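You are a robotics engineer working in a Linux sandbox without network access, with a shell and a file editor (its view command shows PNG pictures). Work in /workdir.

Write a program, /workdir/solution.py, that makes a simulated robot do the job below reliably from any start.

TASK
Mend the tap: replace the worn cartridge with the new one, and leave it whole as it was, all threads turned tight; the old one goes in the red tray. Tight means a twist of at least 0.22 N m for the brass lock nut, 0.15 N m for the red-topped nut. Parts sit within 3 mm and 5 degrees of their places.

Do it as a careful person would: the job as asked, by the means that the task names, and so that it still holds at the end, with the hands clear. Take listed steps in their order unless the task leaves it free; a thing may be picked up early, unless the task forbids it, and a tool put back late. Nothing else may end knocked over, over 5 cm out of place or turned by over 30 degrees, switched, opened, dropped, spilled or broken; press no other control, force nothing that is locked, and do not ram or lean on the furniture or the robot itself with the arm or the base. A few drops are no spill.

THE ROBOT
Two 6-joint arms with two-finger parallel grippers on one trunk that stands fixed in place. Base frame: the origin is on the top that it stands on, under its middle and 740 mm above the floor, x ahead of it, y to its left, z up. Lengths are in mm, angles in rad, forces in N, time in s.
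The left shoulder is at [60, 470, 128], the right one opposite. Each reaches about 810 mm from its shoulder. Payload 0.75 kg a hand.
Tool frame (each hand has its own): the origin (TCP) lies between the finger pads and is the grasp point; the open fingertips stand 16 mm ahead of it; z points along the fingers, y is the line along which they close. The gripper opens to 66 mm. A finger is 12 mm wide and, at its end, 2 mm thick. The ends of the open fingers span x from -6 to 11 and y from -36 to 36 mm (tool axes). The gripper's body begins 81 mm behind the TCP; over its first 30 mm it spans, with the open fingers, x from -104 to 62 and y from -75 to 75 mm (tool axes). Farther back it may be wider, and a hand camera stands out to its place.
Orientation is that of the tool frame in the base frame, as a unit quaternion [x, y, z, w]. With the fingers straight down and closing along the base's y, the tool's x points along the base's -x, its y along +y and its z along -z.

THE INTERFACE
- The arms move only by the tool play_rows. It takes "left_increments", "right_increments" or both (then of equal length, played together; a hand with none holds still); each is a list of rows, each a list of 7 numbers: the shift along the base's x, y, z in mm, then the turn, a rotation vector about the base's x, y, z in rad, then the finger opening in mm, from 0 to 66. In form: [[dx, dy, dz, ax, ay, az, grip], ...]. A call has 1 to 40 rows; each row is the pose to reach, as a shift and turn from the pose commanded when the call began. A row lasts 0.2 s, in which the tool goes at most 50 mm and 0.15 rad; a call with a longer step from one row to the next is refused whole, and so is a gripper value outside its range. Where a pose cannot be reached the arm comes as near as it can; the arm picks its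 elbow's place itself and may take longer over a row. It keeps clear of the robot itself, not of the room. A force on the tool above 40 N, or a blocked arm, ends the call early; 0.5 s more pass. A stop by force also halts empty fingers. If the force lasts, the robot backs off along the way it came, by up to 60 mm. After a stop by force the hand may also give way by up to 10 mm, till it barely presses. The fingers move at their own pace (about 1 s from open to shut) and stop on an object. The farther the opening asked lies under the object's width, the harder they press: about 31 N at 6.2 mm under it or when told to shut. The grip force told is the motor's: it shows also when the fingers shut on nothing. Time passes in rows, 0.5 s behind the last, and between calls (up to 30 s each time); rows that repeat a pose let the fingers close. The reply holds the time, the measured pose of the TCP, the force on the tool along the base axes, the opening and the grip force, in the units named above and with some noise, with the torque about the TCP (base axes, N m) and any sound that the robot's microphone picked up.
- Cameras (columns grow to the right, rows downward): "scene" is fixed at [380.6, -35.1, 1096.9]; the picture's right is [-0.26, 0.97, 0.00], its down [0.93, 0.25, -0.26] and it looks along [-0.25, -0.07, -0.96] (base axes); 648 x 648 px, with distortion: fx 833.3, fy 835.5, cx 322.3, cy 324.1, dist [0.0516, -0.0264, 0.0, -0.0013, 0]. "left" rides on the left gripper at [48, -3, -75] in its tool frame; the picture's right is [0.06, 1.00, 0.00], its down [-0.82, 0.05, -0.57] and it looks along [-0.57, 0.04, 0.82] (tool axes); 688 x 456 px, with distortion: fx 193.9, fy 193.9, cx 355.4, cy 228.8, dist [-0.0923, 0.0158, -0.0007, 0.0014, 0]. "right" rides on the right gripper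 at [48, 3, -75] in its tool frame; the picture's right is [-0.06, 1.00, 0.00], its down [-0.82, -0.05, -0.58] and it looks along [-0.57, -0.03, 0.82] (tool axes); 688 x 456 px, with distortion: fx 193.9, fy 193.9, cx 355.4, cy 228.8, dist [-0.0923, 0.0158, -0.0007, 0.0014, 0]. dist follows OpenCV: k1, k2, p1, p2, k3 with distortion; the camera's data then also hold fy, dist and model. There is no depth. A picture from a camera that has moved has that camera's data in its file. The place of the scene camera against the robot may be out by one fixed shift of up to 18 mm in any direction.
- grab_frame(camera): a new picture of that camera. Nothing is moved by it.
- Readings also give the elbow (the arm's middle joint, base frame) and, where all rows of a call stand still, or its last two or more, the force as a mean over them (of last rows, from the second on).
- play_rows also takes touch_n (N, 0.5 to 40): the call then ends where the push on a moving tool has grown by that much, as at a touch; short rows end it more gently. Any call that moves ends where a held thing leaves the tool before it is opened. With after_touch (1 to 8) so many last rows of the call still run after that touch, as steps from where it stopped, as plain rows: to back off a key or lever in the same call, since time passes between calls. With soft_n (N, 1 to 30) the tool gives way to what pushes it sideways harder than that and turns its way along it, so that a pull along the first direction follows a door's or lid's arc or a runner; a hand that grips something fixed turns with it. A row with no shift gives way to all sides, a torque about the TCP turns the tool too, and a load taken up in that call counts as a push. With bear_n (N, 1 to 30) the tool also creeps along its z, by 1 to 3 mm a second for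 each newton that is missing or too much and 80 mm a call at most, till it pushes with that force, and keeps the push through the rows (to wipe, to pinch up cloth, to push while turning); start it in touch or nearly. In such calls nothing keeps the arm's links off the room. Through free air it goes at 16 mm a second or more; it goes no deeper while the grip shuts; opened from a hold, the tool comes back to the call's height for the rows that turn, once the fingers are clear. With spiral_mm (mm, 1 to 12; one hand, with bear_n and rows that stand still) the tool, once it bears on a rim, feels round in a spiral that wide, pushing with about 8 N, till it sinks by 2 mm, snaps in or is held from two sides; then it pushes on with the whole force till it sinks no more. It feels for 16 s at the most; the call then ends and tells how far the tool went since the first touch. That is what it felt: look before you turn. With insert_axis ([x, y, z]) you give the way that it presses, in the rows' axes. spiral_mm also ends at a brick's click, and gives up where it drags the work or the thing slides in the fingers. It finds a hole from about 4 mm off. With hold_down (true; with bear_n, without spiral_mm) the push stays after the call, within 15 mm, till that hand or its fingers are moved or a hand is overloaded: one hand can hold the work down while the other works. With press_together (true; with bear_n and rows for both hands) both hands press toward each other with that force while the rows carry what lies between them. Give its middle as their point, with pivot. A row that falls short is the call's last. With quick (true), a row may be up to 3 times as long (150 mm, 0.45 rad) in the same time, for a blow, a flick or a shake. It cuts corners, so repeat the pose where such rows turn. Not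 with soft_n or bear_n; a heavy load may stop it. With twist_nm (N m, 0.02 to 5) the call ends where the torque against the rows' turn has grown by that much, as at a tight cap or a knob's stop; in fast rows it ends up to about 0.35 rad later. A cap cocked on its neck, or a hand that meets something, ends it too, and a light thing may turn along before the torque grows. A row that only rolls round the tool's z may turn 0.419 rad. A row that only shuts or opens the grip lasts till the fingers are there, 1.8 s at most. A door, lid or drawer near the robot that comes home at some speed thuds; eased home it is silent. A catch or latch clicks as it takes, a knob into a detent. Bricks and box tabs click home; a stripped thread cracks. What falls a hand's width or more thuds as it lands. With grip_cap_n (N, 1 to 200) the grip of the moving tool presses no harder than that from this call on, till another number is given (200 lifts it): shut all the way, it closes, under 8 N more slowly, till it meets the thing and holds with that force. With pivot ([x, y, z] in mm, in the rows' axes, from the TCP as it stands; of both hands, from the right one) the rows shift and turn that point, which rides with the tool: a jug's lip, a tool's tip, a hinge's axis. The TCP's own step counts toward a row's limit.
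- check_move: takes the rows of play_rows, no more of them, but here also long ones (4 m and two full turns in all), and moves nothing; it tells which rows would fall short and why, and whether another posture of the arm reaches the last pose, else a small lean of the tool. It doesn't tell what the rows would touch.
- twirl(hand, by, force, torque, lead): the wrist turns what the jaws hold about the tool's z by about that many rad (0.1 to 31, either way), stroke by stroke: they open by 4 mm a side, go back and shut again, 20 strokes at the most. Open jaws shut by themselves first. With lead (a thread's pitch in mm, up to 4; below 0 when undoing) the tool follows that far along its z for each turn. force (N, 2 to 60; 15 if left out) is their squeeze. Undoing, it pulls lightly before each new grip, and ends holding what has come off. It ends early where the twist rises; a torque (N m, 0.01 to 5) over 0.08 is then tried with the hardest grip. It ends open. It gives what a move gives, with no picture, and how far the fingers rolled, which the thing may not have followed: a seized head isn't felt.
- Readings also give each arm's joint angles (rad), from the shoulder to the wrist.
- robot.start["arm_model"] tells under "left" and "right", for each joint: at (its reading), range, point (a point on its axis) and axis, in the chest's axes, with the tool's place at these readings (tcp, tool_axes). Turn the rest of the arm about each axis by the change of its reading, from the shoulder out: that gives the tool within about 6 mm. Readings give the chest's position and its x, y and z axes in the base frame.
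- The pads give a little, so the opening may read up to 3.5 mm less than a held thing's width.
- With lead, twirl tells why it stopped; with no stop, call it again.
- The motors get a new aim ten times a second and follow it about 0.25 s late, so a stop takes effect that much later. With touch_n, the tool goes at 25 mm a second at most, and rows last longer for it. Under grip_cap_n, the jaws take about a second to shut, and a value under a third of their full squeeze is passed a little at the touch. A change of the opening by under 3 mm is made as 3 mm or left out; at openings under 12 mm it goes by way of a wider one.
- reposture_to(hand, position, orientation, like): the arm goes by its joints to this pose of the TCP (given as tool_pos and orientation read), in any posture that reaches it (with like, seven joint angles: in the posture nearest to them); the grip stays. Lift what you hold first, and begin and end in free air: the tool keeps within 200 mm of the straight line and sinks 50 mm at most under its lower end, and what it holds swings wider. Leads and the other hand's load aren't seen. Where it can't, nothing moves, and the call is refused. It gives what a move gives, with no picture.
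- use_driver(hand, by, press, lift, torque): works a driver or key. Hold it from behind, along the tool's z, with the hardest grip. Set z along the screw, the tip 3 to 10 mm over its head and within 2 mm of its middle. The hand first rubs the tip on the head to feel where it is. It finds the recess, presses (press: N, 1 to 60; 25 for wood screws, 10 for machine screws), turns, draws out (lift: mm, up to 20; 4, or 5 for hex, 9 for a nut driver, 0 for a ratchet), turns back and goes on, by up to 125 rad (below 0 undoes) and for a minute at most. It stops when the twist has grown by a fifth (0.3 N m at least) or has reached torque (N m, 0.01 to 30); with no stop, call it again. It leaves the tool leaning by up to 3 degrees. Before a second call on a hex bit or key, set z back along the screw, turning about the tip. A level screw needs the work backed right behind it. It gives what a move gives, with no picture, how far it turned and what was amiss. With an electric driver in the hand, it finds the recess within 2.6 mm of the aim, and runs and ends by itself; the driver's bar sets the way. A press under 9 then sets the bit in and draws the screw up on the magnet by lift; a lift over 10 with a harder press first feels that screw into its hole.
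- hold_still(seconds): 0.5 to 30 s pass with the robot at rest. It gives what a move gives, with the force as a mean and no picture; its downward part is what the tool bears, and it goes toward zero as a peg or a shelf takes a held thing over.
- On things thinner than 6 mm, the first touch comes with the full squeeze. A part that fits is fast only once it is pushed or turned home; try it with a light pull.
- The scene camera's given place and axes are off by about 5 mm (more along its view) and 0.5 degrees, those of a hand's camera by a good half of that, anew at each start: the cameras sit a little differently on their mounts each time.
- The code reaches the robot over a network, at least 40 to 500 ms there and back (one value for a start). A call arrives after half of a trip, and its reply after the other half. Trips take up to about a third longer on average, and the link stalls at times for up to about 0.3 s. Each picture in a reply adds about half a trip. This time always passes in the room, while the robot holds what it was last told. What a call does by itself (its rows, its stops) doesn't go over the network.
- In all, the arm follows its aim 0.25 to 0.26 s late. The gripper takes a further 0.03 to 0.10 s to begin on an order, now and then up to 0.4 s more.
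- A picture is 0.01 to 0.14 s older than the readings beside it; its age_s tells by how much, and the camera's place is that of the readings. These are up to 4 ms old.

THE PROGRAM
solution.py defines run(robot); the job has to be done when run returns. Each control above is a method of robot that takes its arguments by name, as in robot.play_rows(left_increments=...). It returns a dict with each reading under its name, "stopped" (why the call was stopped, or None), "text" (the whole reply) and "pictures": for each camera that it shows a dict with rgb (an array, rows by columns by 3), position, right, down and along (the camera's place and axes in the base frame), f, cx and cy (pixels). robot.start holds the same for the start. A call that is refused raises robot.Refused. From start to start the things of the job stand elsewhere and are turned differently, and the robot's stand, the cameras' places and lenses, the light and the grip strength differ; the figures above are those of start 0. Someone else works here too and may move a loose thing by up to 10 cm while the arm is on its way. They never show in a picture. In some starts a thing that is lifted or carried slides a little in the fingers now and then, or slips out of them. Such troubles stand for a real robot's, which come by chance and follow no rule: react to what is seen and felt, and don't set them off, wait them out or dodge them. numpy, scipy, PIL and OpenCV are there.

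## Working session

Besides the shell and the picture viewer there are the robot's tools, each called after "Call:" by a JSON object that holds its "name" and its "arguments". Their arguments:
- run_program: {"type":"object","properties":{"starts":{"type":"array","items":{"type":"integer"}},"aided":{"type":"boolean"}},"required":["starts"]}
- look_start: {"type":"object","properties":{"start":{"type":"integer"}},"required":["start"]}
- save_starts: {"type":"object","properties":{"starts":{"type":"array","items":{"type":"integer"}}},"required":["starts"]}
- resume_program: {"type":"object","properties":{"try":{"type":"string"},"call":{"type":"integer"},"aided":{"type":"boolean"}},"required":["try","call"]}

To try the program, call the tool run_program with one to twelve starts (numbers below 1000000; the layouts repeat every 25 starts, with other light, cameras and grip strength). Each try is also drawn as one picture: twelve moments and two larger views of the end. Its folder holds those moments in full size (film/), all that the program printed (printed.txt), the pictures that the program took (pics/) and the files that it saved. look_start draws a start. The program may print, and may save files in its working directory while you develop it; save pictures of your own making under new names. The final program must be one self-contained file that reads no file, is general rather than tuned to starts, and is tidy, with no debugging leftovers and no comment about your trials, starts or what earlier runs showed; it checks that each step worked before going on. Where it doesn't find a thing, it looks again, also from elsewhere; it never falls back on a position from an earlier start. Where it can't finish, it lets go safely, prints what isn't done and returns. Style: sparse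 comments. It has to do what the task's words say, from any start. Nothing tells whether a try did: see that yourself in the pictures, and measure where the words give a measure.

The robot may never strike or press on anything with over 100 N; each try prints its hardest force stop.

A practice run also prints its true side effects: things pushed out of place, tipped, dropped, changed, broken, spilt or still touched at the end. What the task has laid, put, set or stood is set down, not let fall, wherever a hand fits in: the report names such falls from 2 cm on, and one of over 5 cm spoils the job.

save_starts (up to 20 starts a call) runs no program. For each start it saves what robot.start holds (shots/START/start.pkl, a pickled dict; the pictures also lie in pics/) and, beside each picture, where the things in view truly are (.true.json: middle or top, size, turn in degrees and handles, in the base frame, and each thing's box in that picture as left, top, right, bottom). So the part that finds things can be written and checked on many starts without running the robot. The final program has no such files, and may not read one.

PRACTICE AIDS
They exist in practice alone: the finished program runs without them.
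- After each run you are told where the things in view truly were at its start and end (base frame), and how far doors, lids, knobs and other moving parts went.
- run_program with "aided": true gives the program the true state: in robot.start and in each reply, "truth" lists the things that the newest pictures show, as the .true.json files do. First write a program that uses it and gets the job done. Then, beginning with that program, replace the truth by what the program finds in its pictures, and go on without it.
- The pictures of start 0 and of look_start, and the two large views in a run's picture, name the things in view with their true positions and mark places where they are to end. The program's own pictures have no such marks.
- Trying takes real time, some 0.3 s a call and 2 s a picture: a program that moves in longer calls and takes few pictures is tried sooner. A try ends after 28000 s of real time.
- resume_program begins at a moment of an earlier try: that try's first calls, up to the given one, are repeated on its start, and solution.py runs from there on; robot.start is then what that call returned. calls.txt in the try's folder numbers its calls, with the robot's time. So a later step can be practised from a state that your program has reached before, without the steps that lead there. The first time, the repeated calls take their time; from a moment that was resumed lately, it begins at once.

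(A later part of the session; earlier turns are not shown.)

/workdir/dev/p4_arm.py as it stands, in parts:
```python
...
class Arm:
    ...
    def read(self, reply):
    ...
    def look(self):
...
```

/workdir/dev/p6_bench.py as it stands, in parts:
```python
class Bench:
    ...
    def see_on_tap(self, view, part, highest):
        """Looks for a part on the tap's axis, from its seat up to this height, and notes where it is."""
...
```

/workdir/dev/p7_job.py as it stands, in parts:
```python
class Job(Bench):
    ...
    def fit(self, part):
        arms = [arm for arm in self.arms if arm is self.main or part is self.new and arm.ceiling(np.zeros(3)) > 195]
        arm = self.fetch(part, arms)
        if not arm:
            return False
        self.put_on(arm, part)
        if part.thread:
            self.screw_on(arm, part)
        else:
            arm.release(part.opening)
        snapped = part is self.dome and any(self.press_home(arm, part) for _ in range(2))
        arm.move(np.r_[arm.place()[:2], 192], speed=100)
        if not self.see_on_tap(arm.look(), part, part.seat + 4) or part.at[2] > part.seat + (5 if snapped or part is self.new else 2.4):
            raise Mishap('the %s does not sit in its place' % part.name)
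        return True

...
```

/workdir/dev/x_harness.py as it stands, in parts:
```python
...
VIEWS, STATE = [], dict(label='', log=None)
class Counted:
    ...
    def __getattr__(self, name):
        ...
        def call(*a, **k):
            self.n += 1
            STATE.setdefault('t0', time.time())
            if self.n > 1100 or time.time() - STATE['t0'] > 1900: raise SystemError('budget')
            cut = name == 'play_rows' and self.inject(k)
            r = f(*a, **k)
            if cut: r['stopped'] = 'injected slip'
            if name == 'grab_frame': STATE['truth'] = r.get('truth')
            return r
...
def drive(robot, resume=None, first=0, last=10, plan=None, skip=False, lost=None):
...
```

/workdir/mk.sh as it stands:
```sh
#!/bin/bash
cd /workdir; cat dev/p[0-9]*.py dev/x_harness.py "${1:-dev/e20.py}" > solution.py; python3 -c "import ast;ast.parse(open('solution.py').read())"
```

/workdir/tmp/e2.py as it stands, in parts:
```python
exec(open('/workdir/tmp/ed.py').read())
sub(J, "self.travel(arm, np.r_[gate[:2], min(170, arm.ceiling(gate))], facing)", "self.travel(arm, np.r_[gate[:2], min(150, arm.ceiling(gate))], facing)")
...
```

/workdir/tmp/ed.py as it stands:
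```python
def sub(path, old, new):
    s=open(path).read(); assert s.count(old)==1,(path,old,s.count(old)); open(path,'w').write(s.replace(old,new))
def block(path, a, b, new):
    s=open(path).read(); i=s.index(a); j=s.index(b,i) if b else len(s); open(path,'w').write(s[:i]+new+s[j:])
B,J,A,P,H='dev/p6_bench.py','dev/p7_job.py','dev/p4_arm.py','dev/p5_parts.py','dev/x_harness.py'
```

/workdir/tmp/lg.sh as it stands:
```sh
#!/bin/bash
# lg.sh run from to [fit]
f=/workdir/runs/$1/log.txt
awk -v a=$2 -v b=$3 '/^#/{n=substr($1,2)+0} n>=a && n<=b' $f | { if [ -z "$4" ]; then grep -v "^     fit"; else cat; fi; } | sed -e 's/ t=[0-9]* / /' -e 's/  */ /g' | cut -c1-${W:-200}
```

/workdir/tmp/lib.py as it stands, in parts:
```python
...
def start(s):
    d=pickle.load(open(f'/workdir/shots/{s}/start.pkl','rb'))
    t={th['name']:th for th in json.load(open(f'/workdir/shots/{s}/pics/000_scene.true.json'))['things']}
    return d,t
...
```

```bash
cd /workdir && W=175 tmp/lg.sh 036_start130 221 275; grep "on tap dome" runs/03[25]_start*/log.txt | sed -e 's/runs.//; s/.log.txt: *on tap dome cover//; s/yaw.*share//' | paste - - 
```

```text
#222 r slack<release<recover p=[ 0.7 -1.1 141.8] tilt=[-0. -0.3] yaw=-0.01 open=0.0 gf=24 F=[0.1 1.5 4.8] Mz=0.00 dev=[-1 -3 -4 -1 7 -3] 
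#223 r fingers<release<recover p=[ 0.4 -1.8 140.2] tilt=[-0.2 -0.5] yaw=-0.01 open=46.2 gf=0 F=[0.5 0.7 3.2] Mz=0.06 dev=[-1 -4 -7 -2 7 -2] 
#224 r move<rise<recover p=[ 0.1 -3.2 188.2] tilt=[-0.4 -1.2] yaw=-0.00 open=46.2 gf=0 F=[ 0.2 0.7 -4.9] Mz=-0.02 dev=[ 0 -15 -16 -1 6 -1] 
#225 r move<travel<look_from p=[ -1.2 -3.2 192.4] tilt=[-0.2 -0.5] yaw=-0.00 open=46.2 gf=0 F=[ 1.4 2.2 -2.9] Mz=0.11 dev=[ 4 -14 -7 -2 -2 5] 
#226 r move<travel<look_from p=[ 0.1 -1. 193.6] tilt=[ 0.2 -0.2] yaw=-0.00 open=66.0 gf=0 F=[-2. -8.3 -3.5] Mz=-0.07 dev=[ -5 7 -12 0 2 -5] 
#227 LOOK lost look_from<recover<drive [('new cartr', [188.0, -200.0, 44.0], 58.0, 0), ('cross han', [13.0, -208.0, 14.0], 44.0, 0), ('gold dome', [127.0, -257.0, 20.0], 96.0,
 on tap worn cartridge [ 0.1 0.5 75.9] yaw 0.00 share 0.30 like 0.78
 cocked worn cartridge [ 2.5 0.3 86.5] [-0.43 -0.03 0.9 ] 0.57
#228 r move<save_cocked<recover p=[ -6.9 -0.2 189.7] tilt=[ 0.1 -0. ] yaw=0.08 open=47.0 gf=0 F=[1.4 8.1 2.1] Mz=-0.10 dev=[ 1 -10 6 2 -1 -6] 
#229 r lower<save_cocked<recover p=[ -4.7 -0.5 179. ] tilt=[-0.1 0.2] yaw=0.08 open=47.0 gf=0 F=[-0.8 -0.4 3.3] Mz=-0.08 dev=[-1 8 5 -2 2 -1] 
#230 r lower<save_cocked<recover p=[ -6.4 0.3 168. ] tilt=[-0.1 0.2] yaw=0.08 open=47.0 gf=0 F=[1.3 0.6 3.2] Mz=0.12 dev=[ 5 6 6 -4 2 8] 
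#231 r lower<save_cocked<recover p=[ -7. -0.4 157.5] tilt=[-0.1 0.2] yaw=0.08 open=47.0 gf=0 F=[1. 1.6 3.5] Mz=0.10 dev=[ 4 9 4 -4 2 7] 
#232 r lower<save_cocked<recover p=[ -6.4 0.1 146.4] tilt=[-0.1 0.2] yaw=0.07 open=47.0 gf=0 F=[-0.3 0.4 3.9] Mz=0.05 dev=[-6 7 5 -4 3 6] 
#233 r lower<save_cocked<recover p=[ -6. -0.7 136.1] tilt=[-0.1 0.2] yaw=0.07 open=47.0 gf=0 F=[0.5 0.5 3.4] Mz=0.04 dev=[-5 9 4 -4 2 7] 
#234 r lower<save_cocked<recover p=[ -6.2 -0. 125.2] tilt=[-0.1 0.2] yaw=0.07 open=47.0 gf=0 F=[0.9 0.8 4.2] Mz=0.12 dev=[ 6 7 5 -4 3 6] 
#235 r lower<save_cocked<recover p=[ -6.6 -0.4 115.1] tilt=[-0.1 0.2] yaw=0.07 open=47.0 gf=0 F=[1.8 0.6 3.9] Mz=0.07 dev=[ 5 9 5 -4 1 5] 
#236 r fingers<grip<save_cocked p=[ -6.8 -1.4 112.6] tilt=[ 0. -0.5] yaw=0.08 open=30.6 gf=34 F=[ 0.8 -0. 3.4] Mz=0.09 dev=[ 2 2 5 1 -3 3] 
#237 r move<rise<save_cocked p=[ -6.8 -1.3 193.9] tilt=[-0.1 -0.7] yaw=0.08 open=30.6 gf=33 F=[ 0.4 0.2 -5.4] Mz=-0.13 dev=[ 3 -14 -9 -1 1 -6] 
#238 r move<travel<look_from p=[ 165.4 -169.7 193.9] tilt=[ 0. -0.1] yaw=-0.00 open=30.6 gf=33 F=[-4.9 -3.4 -3.5] Mz=-0.11 dev=[-5 4 -8 1 0 -6] 
#239 r move<travel<look_from p=[ 165.2 -171. 173.3] tilt=[-0.1 0. ] yaw=-0.00 open=30.6 gf=33 F=[-0.4 1. 3. ] Mz=-0.11 dev=[-3 6 3 0 1 -4] 
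#240 LOOK lost look_from<set_aside<save_cocked [('new cartr', [188.0, -200.0, 44.0], 58.0, 0), ('cross han', [13.0, -208.0, 14.0], 44.0, 0), ('gold dome', [127.0, -257.0, 20.0
#241 r move<travel<approach p=[ 164.6 -170.7 190.3] tilt=[-0.3 -0.2] yaw=-0.00 open=30.6 gf=33 F=[ 0.7 -0.3 -5.3] Mz=0.04 dev=[ 3 -13 -7 -1 -2 5] 
#242 r move<travel<approach p=[ 162.4 -170.1 190.4] tilt=[0.3 0.1] yaw=-0.00 open=30.6 gf=33 F=[6.9 4.4 1.9] Mz=0.13 dev=[ 4 -8 5 0 0 5] 
#243 r move<approach<set_aside p=[ 164. -170.7 190.1] tilt=[-24.6 0.1] yaw=-0.01 open=30.6 gf=33 F=[-7.1 -3.7 -3.5] Mz=-0.13 dev=[ -4 6 -10 2 3 -7] 
#244 r move<approach<set_aside p=[ 163. -170.1 104.9] tilt=[-24.7 -0.2] yaw=-0.00 open=30.6 gf=33 F=[0.9 0.3 2.7] Mz=-0.12 dev=[ 2 5 5 3 1 -10] 
#245 r move<approach<set_aside p=[ 132.7 -169.5 43.3] tilt=[-25. -0.2] yaw=-0.00 open=30.6 gf=33 F=[1.5 0.3 3. ] Mz=-0.03 dev=[ 3 4 9 2 -3 -8] 
#246 r lower<set_down<set_aside p=[ 132.5 -170.4 37.7] tilt=[-24.9 0.2] yaw=-0.00 open=30.6 gf=34 F=[0.3 1.4 2. ] Mz=-0.04 dev=[-4 4 3 -1 5 0] 
#247 r lower<set_down<set_aside p=[ 133.2 -170. 34.7] tilt=[-24.9 0.1] yaw=-0.00 open=30.6 gf=33 F=[-4.1 -4.3 1.4] Mz=0.09 dev=[ 7 3 -9 -2 1 8] 
#248 r lower<set_down<set_aside p=[ 132.7 -169.6 31.3] tilt=[-24.8 -0. ] yaw=0.01 open=30.6 gf=33 F=[1.3 0.5 3.3] Mz=-0.11 dev=[3 5 7 0 1 2] 
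#249 r lower<set_down<set_aside p=[ 132. -169.9 28.9] tilt=[-25. 0.2] yaw=-0.00 open=30.6 gf=33 F=[1.1 0.2 7.6] Mz=0.17 dev=[-5 8 6 -2 -4 10] 
#250 r lower<set_down<set_aside p=[ 132.3 -169.9 28.7] tilt=[-25.1 0.4] yaw=-0.01 open=30.5 gf=33 F=[-0.2 -0.5 16.5] Mz=0.13 dev=[ -2 16 8 -7 -14 8] 
#251 r slack<set_down<set_aside p=[ 132.4 -169.8 28.7] tilt=[-25.2 0.5] yaw=-0.01 open=30.5 gf=33 F=[-1.3 -1.1 1.6] Mz=-0.01 dev=[ 1 -4 0 -1 -2 -1] 
#252 r slack<release<set_down p=[ 132.4 -169.7 28.8] tilt=[-25.2 0.5] yaw=-0.01 open=30.5 gf=33 F=[-0.6 -1.1 2.2] Mz=0.04 dev=[ 0 -2 -1 0 0 0] 
#253 r fingers<release<set_down p=[ 132.3 -169.2 28.8] tilt=[-25.3 0.5] yaw=-0.01 open=46.5 gf=0 F=[-2.9 -1.6 0.7] Mz=-0.09 dev=[ 0 -3 1 -2 -2 3] 
#254 r move<rise<set_down p=[ 163.9 -169.8 91. ] tilt=[-25.4 0.7] yaw=-0.00 open=46.5 gf=0 F=[-0.2 0.4 -5.5] Mz=0.07 dev=[ -3 -14 -8 -2 2 10] 
#255 r move<rise<set_down p=[ 163.8 -170.3 195.3] tilt=[-25.3 0.7] yaw=-0.00 open=46.5 gf=0 F=[-0.1 0.1 -4.8] Mz=0.07 dev=[ -1 -10 -10 1 2 6] 
#256 r move<rise<set_down p=[ 162.7 -169.7 195.7] tilt=[-0.4 0.3] yaw=-0.00 open=46.5 gf=0 F=[6.9 4.6 2.3] Mz=0.07 dev=[ 6 -10 7 -5 -4 8] 
#257 LOOK lost set_down<set_aside<save_cocked [('new cartr', [188.0, -200.0, 44.0], 58.0, 0), ('cross han', [13.0, -208.0, 14.0], 44.0, 0), ('gold dome', [127.0, -257.0, 20.0]
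 see worn cartridge 0.66 [ 131. -168.8 -0. ] tilt 0.00 turn -3.15
==== 4 scrap worn cartridge
#258 r move<travel<pick p=[ 131.2 -169.7 196.4] tilt=[-0. 0.3] yaw=-0.10 open=46.5 gf=0 F=[5.7 4.6 2.2] Mz=0.15 dev=[ 7 -8 6 -2 2 11] 
#259 r move<travel<pick p=[ 130.5 -169. 121.6] tilt=[-0.1 -0.1] yaw=-0.10 open=46.5 gf=0 F=[ 1.3 -0. 3.3] Mz=0.13 dev=[ 5 6 6 -1 -2 6] 
#260 LOOK scrap worn cartridge pick<fetch<scrap [('new cartr', [188.0, -200.0, 44.0], 58.0, 0), ('cross han', [13.0, -208.0, 14.0], 44.0, 0), ('gold dome', [127.0, -257.0, 20.
 see worn cartridge 0.83 [ 131. -169. -0.1] tilt 0.00 turn 3.14
#261 r move<pick<fetch p=[ 131.5 -170. 110.8] tilt=[ 0.1 -0.4] yaw=-0.10 open=46.5 gf=0 F=[0.6 0.4 3.6] Mz=0.06 dev=[-3 5 6 3 -2 2] 
#262 r settle<move<pick p=[ 131.9 -168.3 114.2] tilt=[0.1 0.3] yaw=-0.10 open=46.5 gf=0 F=[-0.8 1.3 -3.9] Mz=-0.13 dev=[-3 -8 -5 0 -2 -6] 
#263 r settle<move<pick p=[ 130.2 -168.3 111.5] tilt=[ 0.1 -0.2] yaw=-0.10 open=46.5 gf=0 F=[1.1 0.1 3.2] Mz=0.06 dev=[1 5 7 2 0 1] 
#264 r lower<pick<fetch p=[ 131.1 -169.7 92. ] tilt=[ 0.1 -0.3] yaw=-0.11 open=46.5 gf=0 F=[-0.7 1.9 3. ] Mz=-0.12 dev=[ -7 4 5 7 1 -12] 
#265 r lower<pick<fetch p=[ 131.8 -169.3 73.8] tilt=[ 0.1 -0.1] yaw=-0.11 open=46.5 gf=0 F=[0.3 0.2 3.2] Mz=-0.06 dev=[-4 4 5 4 4 -9] 
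#266 r lower<pick<fetch p=[ 130.4 -167.7 55.3] tilt=[ 0.1 -0.1] yaw=-0.10 open=46.5 gf=0 F=[1. 0.4 3. ] Mz=-0.08 dev=[ -1 2 6 4 5 -12] 
#267 r lower<pick<fetch p=[ 131.3 -168.8 37.7] tilt=[-0.1 -0.1] yaw=-0.10 open=46.5 gf=0 F=[-0.1 1.2 3.7] Mz=-0.05 dev=[-5 1 9 1 0 -8] 
#268 r fingers<grip<pick p=[ 130.8 -168.8 37.2] tilt=[-0.2 0.1] yaw=-0.10 open=30.5 gf=33 F=[1.2 3. 5.2] Mz=-0.07 dev=[-4 2 6 -4 4 -3] 
#269 r move<travel<look_from p=[ 129.8 -168.3 174.9] tilt=[-0. -0.] yaw=-0.10 open=30.5 gf=33 F=[ 1.2 -0.4 -5.6] Mz=0.04 dev=[ 3 -11 -10 -1 1 3] 
#270 r move<travel<look_from p=[146.9 111.7 174.9] tilt=[-0.1 0.1] yaw=0.69 open=30.5 gf=33 F=[ -6.5 -15.6 -5.7] Mz=-0.11 dev=[ 4 9 -12 -2 4 -6] 
#271 LOOK scrap worn cartridge look_from<set_aside<fetch [('new cartr', [188.0, -200.0, 44.0], 58.0, 0), ('cross han', [13.0, -208.0, 14.0], 44.0, 0), ('gold dome', [127.0, -2
#272 r move<travel<approach p=[118.5 91.7 170.3] tilt=[ 0.1 -0.4] yaw=0.70 open=30.5 gf=33 F=[ 6.4 14.8 2.2] Mz=0.05 dev=[ 2 -18 3 2 2 2] 
#273 r move<travel<approach p=[120.4 89.8 52.8] tilt=[ 0.1 -0.3] yaw=0.70 open=30.5 gf=33 F=[-0.3 0.9 2.7] Mz=-0.11 dev=[-5 7 6 2 -3 -8] 
#274 r lower<set_down<set_aside p=[120.7 89.5 48.6] tilt=[-0.2 -0. ] yaw=0.69 open=30.5 gf=33 F=[-1.8 -0.9 2. ] Mz=-0.07 dev=[-3 7 6 -3 -2 -6] 
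#275 r lower<set_down<set_aside p=[120.5 90.8 46.2] tilt=[-0.1 0.2] yaw=0.69 open=30.5 gf=33 F=[1.4 0.6 2.7] Mz=-0.04 dev=[ 7 9 6 -5 1 -6] 
032_start100 [-0.2  0.2 79.6]  0.67 like 0.99	032_start100 [-0.7 -0.  81. ]  0.72 like 0.99
032_start104 [-0.5  0.2 79.5]  0.71 like 1.01	032_start104 [-0.7  0.  80.9]  0.72 like 1.01
032_start106 [-0.4  0.2 79.6]  0.73 like 0.97	032_start107 [-0.4 -0.5 79.1]  0.73 like 0.97
032_start107 [-0.5 -0.2 79.9]  0.67 like 0.99	032_start109 [-0.4  0.5 79.2]  0.71 like 0.99
032_start109 [-0.7  0.3 80.6]  0.65 like 0.99	032_start110 [ 0.3  0.2 79.2]  0.72 like 0.99
032_start110 [-1.2 -0.2 78. ]  0.36 like 0.63	032_start110 [-0.3 -0.  80.5]  0.73 like 0.99
032_start111 [-0.2  0.9 78.7]  0.74 like 0.99	032_start111 [-0.3  0.3 79. ]  0.72 like 0.99
032_start112 [ 0.  -0.4 79.2]  0.72 like 0.99	032_start113 [-0.2  0.3 79. ]  0.76 like 0.97
032_start113 [-0.3  0.1 79.4]  0.75 like 0.99	032_start114 [-0.1  0.4 78.8]  0.72 like 0.97
032_start114 [-0.5  0.2 79.9]  0.72 like 0.99	032_start120 [-0.1 -0.3 79.1]  0.74 like 0.99
032_start120 [-0.4 -0.2 79.4]  0.76 like 0.99	032_start122 [-0.5  0.2 79.2]  0.80 like 1.01
032_start122 [-0.4 -0.2 79.3]  0.73 like 0.99	035_start126 [-0.1  0.1 79.3]  0.72 like 0.99
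035_start126 [-0.2 -0.  79.3]  0.66 like 0.99	035_start127 [-0.3  0.5 79.3]  0.65 like 0.97
035_start127 [-0.5  0.1 80.2]  0.69 like 0.99	035_start128 [-0.8  0.9 79.1]  0.68 like 0.95
035_start128 [-0.8  0.5 80.3]  0.71 like 0.99	035_start130 [-0.7 -0.7 79. ]  0.71 like 1.01
035_start133 [-0.8  0.3 79.5]  0.64 like 0.99	035_start133 [-1.1 -0.1 81.5]  0.75 like 0.99
035_start133 [-1.4 -0.2 83. ]  0.75 like 0.99	035_start133 [-0.9  0.1 80.1]  0.65 like 0.99
035_start133 [-0.9 -0.1 81.2]  0.73 like 0.99	035_start140 [-0.8 -0.2 79.4]  0.61 like 0.97
035_start140 [-1.  -0.3 81. ]  0.65 like 0.99	035_start141 [ 0.1 -0.  78.8]  0.65 like 0.97
035_start141 [-0.5 -0.  80.3]  0.69 like 0.99	035_start142 [-1.1 -1.  79.5]  0.67 like 0.99
035_start142 [-0.9 -0.2 80.5]  0.72 like 0.99	035_start143 [ 0.  -0.4 79. ]  0.78 like 0.99
035_start143 [-0.1  0.1 79.2]  0.84 like 1.01	035_start144 [ 0.2  0.1 78.8]  0.73 like 0.97
035_start144 [-0.1  0.1 79.1]  0.69 like 0.99	035_start146 [-0.7 -0.3 79.6]  0.67 like 0.99
035_start146 [-0.8 -0.1 81.4]  0.72 like 0.99	035_start148 [-1.  -0.5 78.9]  0.71 like 0.99
035_start148 [-1.1 -0.2 80.5]  0.67 like 0.99	
```

```bash
cd /workdir && python3 - <<'E'
exec(open('/workdir/tmp/ed.py').read())
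sub(J,'''        if not self.see_on_tap(arm.look(), part, part.seat + 4) or part.at[2] > part.seat + (5 if snapped or part is self.new else 2.4):
''','''        felt = snapped or part.thread or part is self.new
        if not self.see_on_tap(arm.look(), part, part.seat + 4) or part.at[2] > part.seat + (5 if felt else 2.4):
''')
sub(H,"self.n > 1100 or time.time() - STATE['t0'] > 1900","self.n > 1700 or time.time() - STATE['t0'] > 2600")
E
cat > dev/e21.py <<'E'


def run(robot):
    rng = np.random.default_rng(int(abs(robot.start['right_tool_pos'][0] * 10 + robot.start['left_tool_pos'][1] * 1000)))
    drive(robot, plan={k: int(rng.integers(4, 28)) for k in range(10) if rng.random() < 0.6}, skip=True)
E
./mk.sh dev/e21.py
```

```text
(no output)
```

Call:
{"name": "run_program", "arguments": {"starts": [201,202,203,205,206,207,210,211,213,219,220,224], "aided": true}}

```text
start 201: the program ran to its end; ended at 2383 s after 1389 calls; force stops 0; side effects: tap worn is still touched; picture: runs/037_start201/film.png
truly, at the start (base frame, mm): new cartridge middle [146.0, -302.0, 44.0], turned -72.0 degrees; cross handle middle [115.0, 0.0, 138.0], turned 90.0 degrees; gold dome cover middle [115.0, 0.0, 99.0], turned 90.0 degrees; red-topped nut top [-135.0, 0.0, 0.0], turned 90.0 degrees; scrap tray top [173.0, 219.0, 4.0], turned 88.0 degrees; red tray middle [173.0, 219.0, 15.0], turned 88.0 degrees
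truly, at the end (base frame, mm): new cartridge middle [115.0, 0.0, 120.0], turned 8.0 degrees; cross handle middle [115.0, 0.0, 138.0], turned 90.0 degrees; brass lock nut middle [8.0, -75.0, 23.0], turned -33.0 degrees; gold dome cover middle [115.0, 0.0, 99.0], turned -163.0 degrees; red-topped nut top [-135.0, 0.0, 0.0], turned 90.0 degrees; worn cartridge middle [303.0, 436.0, 242.0], turned 100.0 degrees; scrap tray top [173.0, 219.0, 4.0], turned 88.0 degrees; red tray middle [173.0, 219.0, 15.0], turned 88.0 degrees
77 lower<pick<fetch  ["right hand out of reach, approached as far as the arm can: row 2 (row 2: the arm would meet the robot's body; short by 6.0 mm and 0.0 rad)"]
the fingers met something over the lock nut
  #1001 lower<pick<fetch  ["right hand out of reach, approached as far as the arm can: row 2 (row 2: the arm would meet the robot's body; short by 6.0 mm and 0.0 rad)"]
the fingers met something over the lock nut
  #1025 lower<pick<fetch  ["right hand out of reach, approached as far as the arm can: row 2 (row 2: the arm would meet the robot's body; short by 6.0 mm and 0.0 rad)"]
the fingers met something over the lock nut
  #1046 lower<pick<fetch  ["right hand out of reach, approached as far as the arm can: row 1 (row 1: the arm would meet the robot's body; short by 5.0 mm and 0.0 rad)"]
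  #1047 lower<pick<fetch  ["right hand out of reach, approached as far as the arm can: row 2 (row 2: the arm would meet the robot's body; short by 6.0 mm and 0.0 rad)"]
the fingers met something over the lock nut
  #1071 lower<pick<fetch  ["right hand out of reach, approached as far as the arm can: row 2 (row 2: the arm would meet the robot's body; short by 4.0 mm and 0.0 rad)"]
  #1072 lower<pick<fetch  ["right hand out of reach, approached as far as the arm can: row 2 (row 2: the arm would meet the robot's body; short by 4.0 mm and 0.0 rad)"]
the fingers met something over the lock nut
SKIPPED fit lock nut Trouble('the lock nut could not be handled')
  #1073 move<travel<pick  ["right hand out of reach, approached as far as the arm can: row 6 (row 6: the arm would meet the robot's body; short by 10.0 mm and 0.035 rad)"]
  INJECT dome cover call<send<move<travel<put_on from [ 129. -118.   29.] row 7
  #1084 move<travel<put_on injected slip ['heard: thud']
the dome cover slipped in the fingers
  #1200 bear<press_home<fit  ['heard: snap']
7 fit dome cover         from call 1072  t=2072 real=2008 at=[-0.4  0.  80.1] axis=[-0.1  0.2]
  INJECT cross handle call<send<lower<put_on<fit from [  0.  -0. 213.] row 0
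  #1220 lower<put_on<fit injected slip 
the cross handle slipped in the fingers
8 fit cross handle       from call 1203  t=2152 real=2093 at=[  0.5  -0.4 123.8] axis=[0.4 0.2]
  INJECT red-topped nut call<send<move<travel<put_on from [  48. -103.  210.] row 4
  #1264 move<travel<put_on injected slip ['heard: thud']
the red-topped nut slipped in the fingers
9 fit red-topped nut     from call 1255  t=2371 real=2345 at=[  0.    0.1 152.4] axis=[0.1 0. ]
end at call 1384

start 202: the program ran to its end; ended at 1280 s after 840 calls; force stops 0; side effects: tap cartridge on the floor; picture: runs/037_start202/film.png
truly, at the start (base frame, mm): new cartridge middle [174.0, -120.0, 44.0], turned -117.0 degrees; cross handle middle [115.0, 0.0, 138.0], turned 90.0 degrees; gold dome cover middle [115.0, 0.0, 99.0], turned 90.0 degrees; red-topped nut top [-135.0, 0.0, 0.0], turned 90.0 degrees; scrap tray top [123.0, 220.0, 4.0], turned 74.0 degrees; red tray middle [123.0, 220.0, 15.0], turned 74.0 degrees
truly, at the end (base frame, mm): new cartridge middle [728.0, -40.0, -724.0], turned -18.0 degrees; cross handle middle [116.0, 0.0, 133.0], turned 90.0 degrees; brass lock nut middle [10.0, 80.0, 15.0], turned -125.0 degrees; gold dome cover middle [-81.0, -140.0, 20.0], turned -4.0 degrees; red-topped nut top [-135.0, 0.0, 0.0], turned 90.0 degrees; worn cartridge middle [89.0, 12.0, 102.0], turned 63.0 degrees; scrap tray top [123.0, 220.0, 4.0], turned 74.0 degrees; red tray middle [123.0, 220.0, 15.0], turned 74.0 degrees
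right [110.01   2.19   0.86] [ 1.  -0.  -0.2 -0.3  3.1 -0.3 -1. ] [1.1 3.6 0.3] n 16 rms 0.72
left [120.88   4.13  -3.26] [ 0.5  0.   0.5  0.6 -2.2 -0.2 -0.1] [-2.8  0.4  0.9] n 16 rms 0.76
main right tray [110. 228.   5.] new [ 171. -117.    1.]
  INJECT red-topped nut call<send<move<travel<approach from [  1.   0. 195.] row 2
  #89 move<travel<approach injected slip 
the red-topped nut slipped in the fingers
0 strip red-topped nut   from call  41  t=197 real=201 at=[ -41.  -149.5   -0.1] axis=[0.1 0.2]
1 strip cross handle     from call 116  t=235 real=240 at=[-130.2 -140.3   -0. ] axis=[0.2 0.1]
  #155 fingers<grip<take_off  ['heard: pop']
  INJECT dome cover call<send<move<travel<approach from [  0.  -0. 204.] row 10
  #158 move<travel<approach injected slip ['heard: thud']
the dome cover slipped in the fingers
2 strip dome cover       from call 144  t=273 real=271 at=[  75.2 -291.8   -0. ] axis=[-0.2  0.6]
  INJECT lock nut call<send<move<travel<approach from [ -1.  -0. 203.] row 5
  #234 move<travel<approach injected slip 
the lock nut slipped in the fingers
the lock nut is not where it was
SKIPPED strip lock nut Trouble('the lock nut was not found')
the worn cartridge was not seen on the tap
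SKIPPED scrap worn cartridge Trouble('the worn cartridge was not found')
SKIPPED fit new cartridge Trouble('the new cartridge does not go into its place')
  #418 move<travel<look_from  ['heard: thud']
SKIPPED fit lock nut Trouble('the lock nut was not found')
SKIPPED fit dome cover Trouble('the dome cover does not go into its place')
the cross handle is not where it was
  #632 move<travel<look_from  ['heard: thud']
  INJECT cross handle call<send<move<travel<put_on from [-129. -141.   25.] row 6
  #644 move<travel<put_on injected slip ['heard: thud']
the cross handle slipped in the fingers
8 fit cross handle       from call 624  t=1033 real=1030 at=[ -0.    0.2 120.3] axis=[0.2 0.1]
  INJECT red-topped nut call<send<move<travel<put_on from [ -40. -151.  212.] row 3
  #687 move<travel<put_on injected slip ['heard: thud']
the red-topped nut slipped in the fingers
9 fit red-topped nut     from call 679  t=1270 real=1220 at=[ -0.2   0.3 152.7] axis=[0.1 0.2]
end at call 835

start 203: the program ran to its end; ended at 2742 s after 1498 calls; force stops 0; side effects: tap cover on the floor; tap top is still touched; picture: runs/037_start203/film.png
truly, at the start (base frame, mm): new cartridge middle [140.0, -160.0, 44.0], turned 46.0 degrees; cross handle middle [115.0, 0.0, 138.0], turned 90.0 degrees; gold dome cover middle [115.0, 0.0, 99.0], turned 90.0 degrees; scrap tray top [28.0, 193.0, 4.0], turned 109.0 degrees; red tray middle [28.0, 193.0, 15.0], turned 109.0 degrees
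truly, at the end (base frame, mm): new cartridge middle [115.0, 0.0, 120.0], turned 52.0 degrees; cross handle middle [58.0, -87.0, 14.0], turned -49.0 degrees; brass lock nut middle [115.0, 0.0, 95.0], turned 19.0 degrees; worn cartridge middle [20.0, 194.0, 48.0], turned 90.0 degrees; scrap tray top [28.0, 193.0, 4.0], turned 109.0 degrees; red tray middle [28.0, 193.0, 15.0], turned 109.0 degrees; tap leaflet middle [-280.0, 25.0, 133.0], turned 94.0 degrees
artridge      from call 354  t=752 real=700 at=[-0.6  0.6 76.4] axis=[0. 0.]
6 fit lock nut           from call 384  t=904 real=845 at=[-0.5 -0.  82. ] axis=[-1.2  0. ]
  INJECT dome cover call<send<move<travel<put_on from [ 103. -121.  204.] row 4
  #481 move<travel<put_on injected slip ['heard: thud, thud']
the dome cover slipped in the fingers
SKIPPED fit dome cover Trouble('the dome cover was not found')
the fingers met something over the cross handle
the fingers met something over the cross handle
the fingers met something over the cross handle
the fingers met something over the cross handle
the fingers met something over the cross handle
the fingers met something over the cross handle
the fingers met something over the cross handle
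the fingers met something over the cross handle
the fingers met something over the cross handle
the fingers met something over the cross handle
the fingers met something over the cross handle
the fingers met something over the cross handle
the fingers met something over the cross handle
the fingers met something over the cross handle
the fingers met something over the cross handle
the fingers met something over the cross handle
SKIPPED fit cross handle Trouble('the cross handle could not be handled')
the fingers met something over the red-topped nut
the fingers met something over the red-topped nut
the fingers met something over the red-topped nut
the red-topped nut did not run down and come tight
the red-topped nut did not run down and come tight
the red-topped nut did not run down and come tight
FAILED at call 1499 SystemError('budget')
carry_out
    if step(part):
       ~~~~^^^^^^
  File "solution.py", line 1419, in fit
    self.screw_on(arm, part)
    ~~~~~~~~~~~~~^^^^^^^^^^^
  File "solution.py", line 1251, in screw_on
    arm.send([arm.aim + np.r_[0, 0, 0, 0, 0, SIDE[arm.hand] * step]], rest=1)
    ~~~~~~~~^^^^^^^^^^^^^^^^^^^^^^^^^^^^^^^^^^^^^^^^^^^^^^^^^^^^^^^^^^^^^^^^^
  File "solution.py", line 1562, in wrapped
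    try: return send(arm, *a, **k)
                ~~~~^^^^^^^^^^^^^^
  File "solution.py", line 536, in send
    self.read(self.robot.play_rows(**{self.hand + '_increments': rows}, **options))
              ~~~~~~~~~~~~~~~~~~~~^^^^^^^^^^^^^^^^^^^^^^^^^^^^^^^^^^^^^^^^^^^^^^^^
  File "solution.py", line 1536, in call
    if self.n > 1700 or time.time() - STATE['t0'] > 2600: raise SystemError('budget')
                                                          ^^^^^^^^^^^^^^^^^^^^^^^^^^^
SystemError: budget

start 205: the program ran to its end; ended at 180 s after 100 calls; force stops 0; side effects: none; picture: runs/037_start205/film.png
truly, at the start (base frame, mm): new cartridge middle [188.0, -200.0, 44.0], turned 58.0 degrees; cross handle middle [115.0, -100.0, 138.0], turned 90.0 degrees; gold dome cover middle [115.0, -100.0, 99.0], turned 90.0 degrees; red-topped nut top [-135.0, -100.0, 0.0], turned 90.0 degrees; scrap tray top [175.0, 149.0, 4.0], turned 55.0 degrees
truly, at the end (base frame, mm): new cartridge middle [188.0, -200.0, 44.0], turned 58.0 degrees; cross handle middle [115.0, -100.0, 138.0], turned 90.0 degrees; gold dome cover middle [115.0, -100.0, 99.0], turned 90.0 degrees; red-topped nut top [-135.0, -100.0, 0.0], turned 90.0 degrees; worn cartridge middle [115.0, -100.0, 120.0], turned 90.0 degrees; scrap tray top [175.0, 149.0, 4.0], turned 55.0 degrees; tap leaflet middle [-262.0, -174.0, 133.0], turned 93.0 degrees; red tray middle [175.0, 149.0, 15.0], turned 55.0 degrees
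right [ 121.28 -100.36   -2.31] [ 0.1  0.   0.   0.3  0.5 -2.   2.8] [-2.  -0.9  5. ] n 16 rms 0.65
left [ 106.71 -107.68    3.28] [-1.4 -0.  -0.7 -0.5  5.4 -2.1  0.5] [-0.4  1.8  1.9] n 13 rms 0.71
main right tray [181. 159.   2.] new [ 196. -204.   -2.]
  INJECT red-topped nut call<send<move<travel<look_from from [  1.  -1. 195.] row 12
  #85 move<travel<look_from injected slip 
the red-topped nut slipped in the fingers
  #99 move<travel<pick  ["right hand out of reach, approached as far as the arm can: row 7 (row 7: the arm would meet the robot's body; short by 23.0 mm and 0.017 rad)"]
  #100 move<travel<pick  ["right hand out of reach, approached as far as the arm can: row 7 (row 7: the arm would meet the robot's body; short by 23.0 mm and 0.017 rad)"]
FAILED at call 100 Refused('row 1 steps farther than a row can; nothing moved')
 move
    if self.play(path[k:k + 36], grip, free=free):
       ~~~~~~~~~^^^^^^^^^^^^^^^^^^^^^^^^^^^^^^^^^
  File "solution.py", line 545, in play
    return self.send(self.led(path), grip, rest, **options)
           ~~~~~~~~~^^^^^^^^^^^^^^^^^^^^^^^^^^^^^^^^^^^^^^^
  File "solution.py", line 1562, in wrapped
    try: return send(arm, *a, **k)
                ~~~~^^^^^^^^^^^^^^
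  File "solution.py", line 536, in send
    self.read(self.robot.play_rows(**{self.hand + '_increments': rows}, **options))
              ~~~~~~~~~~~~~~~~~~~~^^^^^^^^^^^^^^^^^^^^^^^^^^^^^^^^^^^^^^^^^^^^^^^^
  File "solution.py", line 1538, in call
    r = f(*a, **k)
           ~~~~~~~~~~~~^^
Refused: row 1 steps farther than a row can; nothing moved

start 206: the program ran to its end; ended at 1270 s after 718 calls; force stops 0; side effects: none; picture: runs/037_start206/film.png
truly, at the start (base frame, mm): new cartridge middle [247.0, -120.0, 44.0], turned -100.0 degrees; cross handle middle [115.0, 50.0, 138.0], turned 90.0 degrees; gold dome cover middle [115.0, 50.0, 99.0], turned 90.0 degrees; red-topped nut top [-135.0, 50.0, 0.0], turned 90.0 degrees; scrap tray top [154.0, 295.0, 4.0], turned 98.0 degrees; red tray middle [154.0, 295.0, 15.0], turned 98.0 degrees
truly, at the end (base frame, mm): cross handle middle [116.0, 50.0, 138.0], turned 89.0 degrees; brass lock nut middle [189.0, 66.0, 15.0], turned 37.0 degrees; gold dome cover middle [115.0, 50.0, 99.0], turned 94.0 degrees; red-topped nut top [-135.0, 50.0, 0.0], turned 90.0 degrees; worn cartridge middle [133.0, 316.0, 48.0], turned 88.0 degrees; scrap tray top [154.0, 295.0, 4.0], turned 98.0 degrees; red tray middle [154.0, 295.0, 15.0], turned 98.0 degrees
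.   2.] new [ 251. -116.   -2.]
  INJECT red-topped nut call<send<move<travel<approach from [ -1.   1. 196.] row 12
  #88 move<travel<approach injected slip ['heard: thud']
the red-topped nut slipped in the fingers
0 strip red-topped nut   from call  38  t=186 real=190 at=[-72.2  76.2  -0. ] axis=[0.1 0.4]
1 strip cross handle     from call  97  t=226 real=235 at=[110.7 100.4  -0. ] axis=[0.6 0.4]
  #133 comes_loose<take_off<fetch  ['heard: pop']
  INJECT dome cover call<send<move<travel<look_from from [ -0.   0. 204.] row 0
  #135 move<travel<look_from injected slip 
the dome cover slipped in the fingers
2 strip dome cover       from call 123  t=295 real=295 at=[-110.3  150.    -0. ] axis=[-0.2  0.5]
  INJECT lock nut call<send<move<travel<look_from from [  0.   1. 215.] row 6
  #220 move<travel<look_from injected slip 
the lock nut slipped in the fingers
SKIPPED strip lock nut Trouble('the lock nut was not found')
the worn cartridge was not seen on the tap
4 scrap worn cartridge   from call 258  t=543 real=540 at=[ 18.1 266.2   4. ] axis=[-0.1  0.2]
  INJECT new cartridge call<send<move<travel<put_on from [ 131. -169.  154.] row 5
  #318 move<travel<put_on injected slip ['heard: thud']
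the new cartridge slipped in the fingers
5 fit new cartridge      from call 302  t=641 real=624 at=[-0.1  1.  76.3] axis=[0. 0.]
  #376 move<rise<pick stopped in row 8 (left hand): the held thing left the tool; the commanded pose is now the measured one 
the lock nut slipped in the fingers
the lock nut is not where it was
the lock nut is not where it was
the lock nut is not where it was
the lock nut is not where it was
the lock nut is not where it was
the lock nut is not where it was
the lock nut is not where it was
the lock nut is not where it was
SKIPPED fit lock nut Trouble('the lock nut could not be handled')
  INJECT dome cover call<send<move<travel<put_on from [-109.  151.  207.] row 9
  #542 move<travel<put_on injected slip 
the dome cover slipped in the fingers
  #585 bear<press_home<fit  ['heard: snap']
7 fit dome cover         from call 532  t=1051 real=963 at=[-0.3  0.  79.6] axis=[-0.2  0.5]
  #599 move<travel<put_on stopped in row 8 (left hand): the held thing left the tool; the commanded pose is now the measured one 
the cross handle slipped in the fingers
8 fit cross handle       from call 588  t=1131 real=1036 at=[  1.4   0.3 123.5] axis=[0.6 0.4]
9 fit red-topped nut     from call 635  t=1259 real=1172 at=[  0.2   0.3 152.5] axis=[0.1 0.4]
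end at call 713

start 207: the program ran to its end; ended at 1145 s after 612 calls; force stops 1, the hardest at 40 N; side effects: tap top on the floor; picture: runs/037_start207/film.png
truly, at the start (base frame, mm): new cartridge middle [19.0, -153.0, 44.0], turned -122.0 degrees; cross handle middle [115.0, -100.0, 138.0], turned 90.0 degrees; gold dome cover middle [115.0, -100.0, 99.0], turned 90.0 degrees; red-topped nut top [-135.0, -100.0, 0.0], turned 90.0 degrees; scrap tray top [183.0, 135.0, 4.0], turned 122.0 degrees
truly, at the end (base frame, mm): new cartridge middle [115.0, -100.0, 120.0], turned 162.0 degrees; cross handle middle [116.0, -99.0, 138.0], turned 90.0 degrees; gold dome cover middle [115.0, -100.0, 99.0], turned 88.0 degrees; red-topped nut top [-135.0, -100.0, 0.0], turned 90.0 degrees; worn cartridge middle [168.0, 115.0, 48.0], turned 95.0 degrees; scrap tray top [183.0, 135.0, 4.0], turned 122.0 degrees; red tray middle [183.0, 135.0, 15.0], turned 122.0 degrees
536  t=1048 real=965 at=[  0.9   0.5 123.7] axis=[ 0.1 -0.4]
  #565 move<travel<pick  ['stops so far: 1, the hardest at 40 N']
  #566 move<travel<pick  ['stops so far: 1, the hardest at 40 N']
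  #567 move<travel<pick  ['stops so far: 1, the hardest at 40 N']
the red-topped nut is not where it was
  #569 slack<release<recover  ['stops so far: 1, the hardest at 40 N']
  #570 fingers<release<recover  ['stops so far: 1, the hardest at 40 N']
  #571 move<rise<recover  ['stops so far: 1, the hardest at 40 N']
  #572 move<travel<look_from  ['stops so far: 1, the hardest at 40 N']
  #573 move<travel<look_from  ['stops so far: 1, the hardest at 40 N']
  #574 move<travel<look_from  ['stops so far: 1, the hardest at 40 N']
  #576 move<travel<look_from  ['stops so far: 1, the hardest at 40 N']
  #577 move<travel<look_from  ['stops so far: 1, the hardest at 40 N']
  #579 move<travel<look_from  ['stops so far: 1, the hardest at 40 N']
  #581 move<travel<look_from  ['stops so far: 1, the hardest at 40 N']
  #583 move<travel<look_from  ['stops so far: 1, the hardest at 40 N']
  #584 move<travel<look_from  ['stops so far: 1, the hardest at 40 N']
  #586 move<travel<look_from  ['stops so far: 1, the hardest at 40 N']
  #588 move<travel<look_from  ['stops so far: 1, the hardest at 40 N']
  #590 move<travel<look_from  ['stops so far: 1, the hardest at 40 N']
  #592 move<travel<park  ['stops so far: 1, the hardest at 40 N']
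  #593 move<travel<park  ['stops so far: 1, the hardest at 40 N']
  #594 move<travel<look_from  ['stops so far: 1, the hardest at 40 N']
  #595 move<travel<look_from  ['stops so far: 1, the hardest at 40 N']
  #597 move<travel<look_from  ['stops so far: 1, the hardest at 40 N']
  #599 move<travel<look_from  ['stops so far: 1, the hardest at 40 N']
  #601 move<travel<look_from  ['stops so far: 1, the hardest at 40 N']
  #602 move<travel<look_from  ['stops so far: 1, the hardest at 40 N']
  #604 move<travel<look_from  ['stops so far: 1, the hardest at 40 N']
  #606 move<travel<look_from  ['stops so far: 1, the hardest at 40 N']
SKIPPED fit red-topped nut Trouble('the red-topped nut was not found')
end at call 607
  #608 slack<release<stand_down  ['stops so far: 1, the hardest at 40 N']
  #609 fingers<release<stand_down  ['stops so far: 1, the hardest at 40 N']
  #610 move<rise<stand_down  ['stops so far: 1, the hardest at 40 N']
  #611 move<travel<park  ['stops so far: 1, the hardest at 40 N']
  #612 move<travel<park  ['stops so far: 1, the hardest at 40 N']

start 210: the program ran to its end; ended at 2715 s after 1458 calls; force stops 0; side effects: tap worn is still touched; scrap tray is still touched; tap worn was dropped, not set down; tap head was dropped, not set down; picture: runs/037_start210/film.png
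truly, at the start (base frame, mm): new cartridge middle [149.0, -196.0, 44.0], turned 1.0 degrees; cross handle middle [115.0, -50.0, 138.0], turned 90.0 degrees; gold dome cover middle [115.0, -50.0, 99.0], turned 90.0 degrees; red-topped nut top [-135.0, -50.0, 0.0], turned 90.0 degrees; scrap tray top [177.0, 144.0, 4.0], turned 106.0 degrees
truly, at the end (base frame, mm): new cartridge middle [115.0, -50.0, 120.0], turned 71.0 degrees; cross handle middle [212.0, -141.0, 14.0], turned -12.0 degrees; brass lock nut middle [115.0, -50.0, 95.0], turned 23.0 degrees; gold dome cover middle [115.0, -50.0, 99.0], turned 135.0 degrees; red-topped nut top [-135.0, -50.0, 0.0], turned 90.0 degrees; worn cartridge middle [265.0, 437.0, 250.0], turned 85.0 degrees; red tray middle [296.0, 522.0, 247.0], turned 180.0 degrees; tap leaflet middle [-274.0, -184.0, 133.0], turned 73.0 degrees
bot's body; short by 4.0 mm and 0.017 rad)"]
the fingers met something over the red-topped nut
  #1430 move<pick<fetch  ["right hand out of reach, approached as far as the arm can: row 3 (row 3: the arm would meet the robot's body; short by 20.0 mm and 0.0 rad)"]
  #1431 settle<move<pick  ["right hand out of reach, approached as far as the arm can: row 2 (row 2: the arm would meet the robot's body; short by 16.0 mm and 0.0 rad)"]
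  #1432 settle<move<pick  ["right hand out of reach, approached as far as the arm can: row 2 (row 2: the arm would meet the robot's body; short by 16.0 mm and 0.0 rad)"]
  #1433 settle<move<pick  ["right hand out of reach, approached as far as the arm can: row 2 (row 2: the arm would meet the robot's body; short by 16.0 mm and 0.0 rad)"]
the fingers met something over the red-topped nut
  #1449 move<pick<fetch  ["right hand out of reach, approached as far as the arm can: row 3 (row 3: the arm would meet the robot's body; short by 25.0 mm and 0.017 rad)"]
  #1450 settle<move<pick  ["right hand out of reach, approached as far as the arm can: row 2 (row 2: the arm would meet the robot's body; short by 17.0 mm and 0.0 rad)"]
  #1451 settle<move<pick  ["right hand out of reach, approached as far as the arm can: row 2 (row 2: the arm would meet the robot's body; short by 17.0 mm and 0.017 rad)"]
  #1452 settle<move<pick  ["right hand out of reach, approached as far as the arm can: row 2 (row 2: the arm would meet the robot's body; short by 19.0 mm and 0.0 rad)"]
the fingers met something over the red-topped nut
FAILED at call 1459 SystemError('budget')
ove(p, down(yaw))
    ~~~~~~~~^^^^^^^^^^^^^^
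  File "solution.py", line 588, in move
    if self.play(path[k:k + 36], grip, free=free):
       ~~~~~~~~~^^^^^^^^^^^^^^^^^^^^^^^^^^^^^^^^^
  File "solution.py", line 545, in play
    return self.send(self.led(path), grip, rest, **options)
           ~~~~~~~~~^^^^^^^^^^^^^^^^^^^^^^^^^^^^^^^^^^^^^^^
  File "solution.py", line 1562, in wrapped
    try: return send(arm, *a, **k)
                ~~~~^^^^^^^^^^^^^^
  File "solution.py", line 536, in send
    self.read(self.robot.play_rows(**{self.hand + '_increments': rows}, **options))
              ~~~~~~~~~~~~~~~~~~~~^^^^^^^^^^^^^^^^^^^^^^^^^^^^^^^^^^^^^^^^^^^^^^^^
  File "solution.py", line 1536, in call
    if self.n > 1700 or time.time() - STATE['t0'] > 2600: raise SystemError('budget')
                                                          ^^^^^^^^^^^^^^^^^^^^^^^^^^^
SystemError: budget

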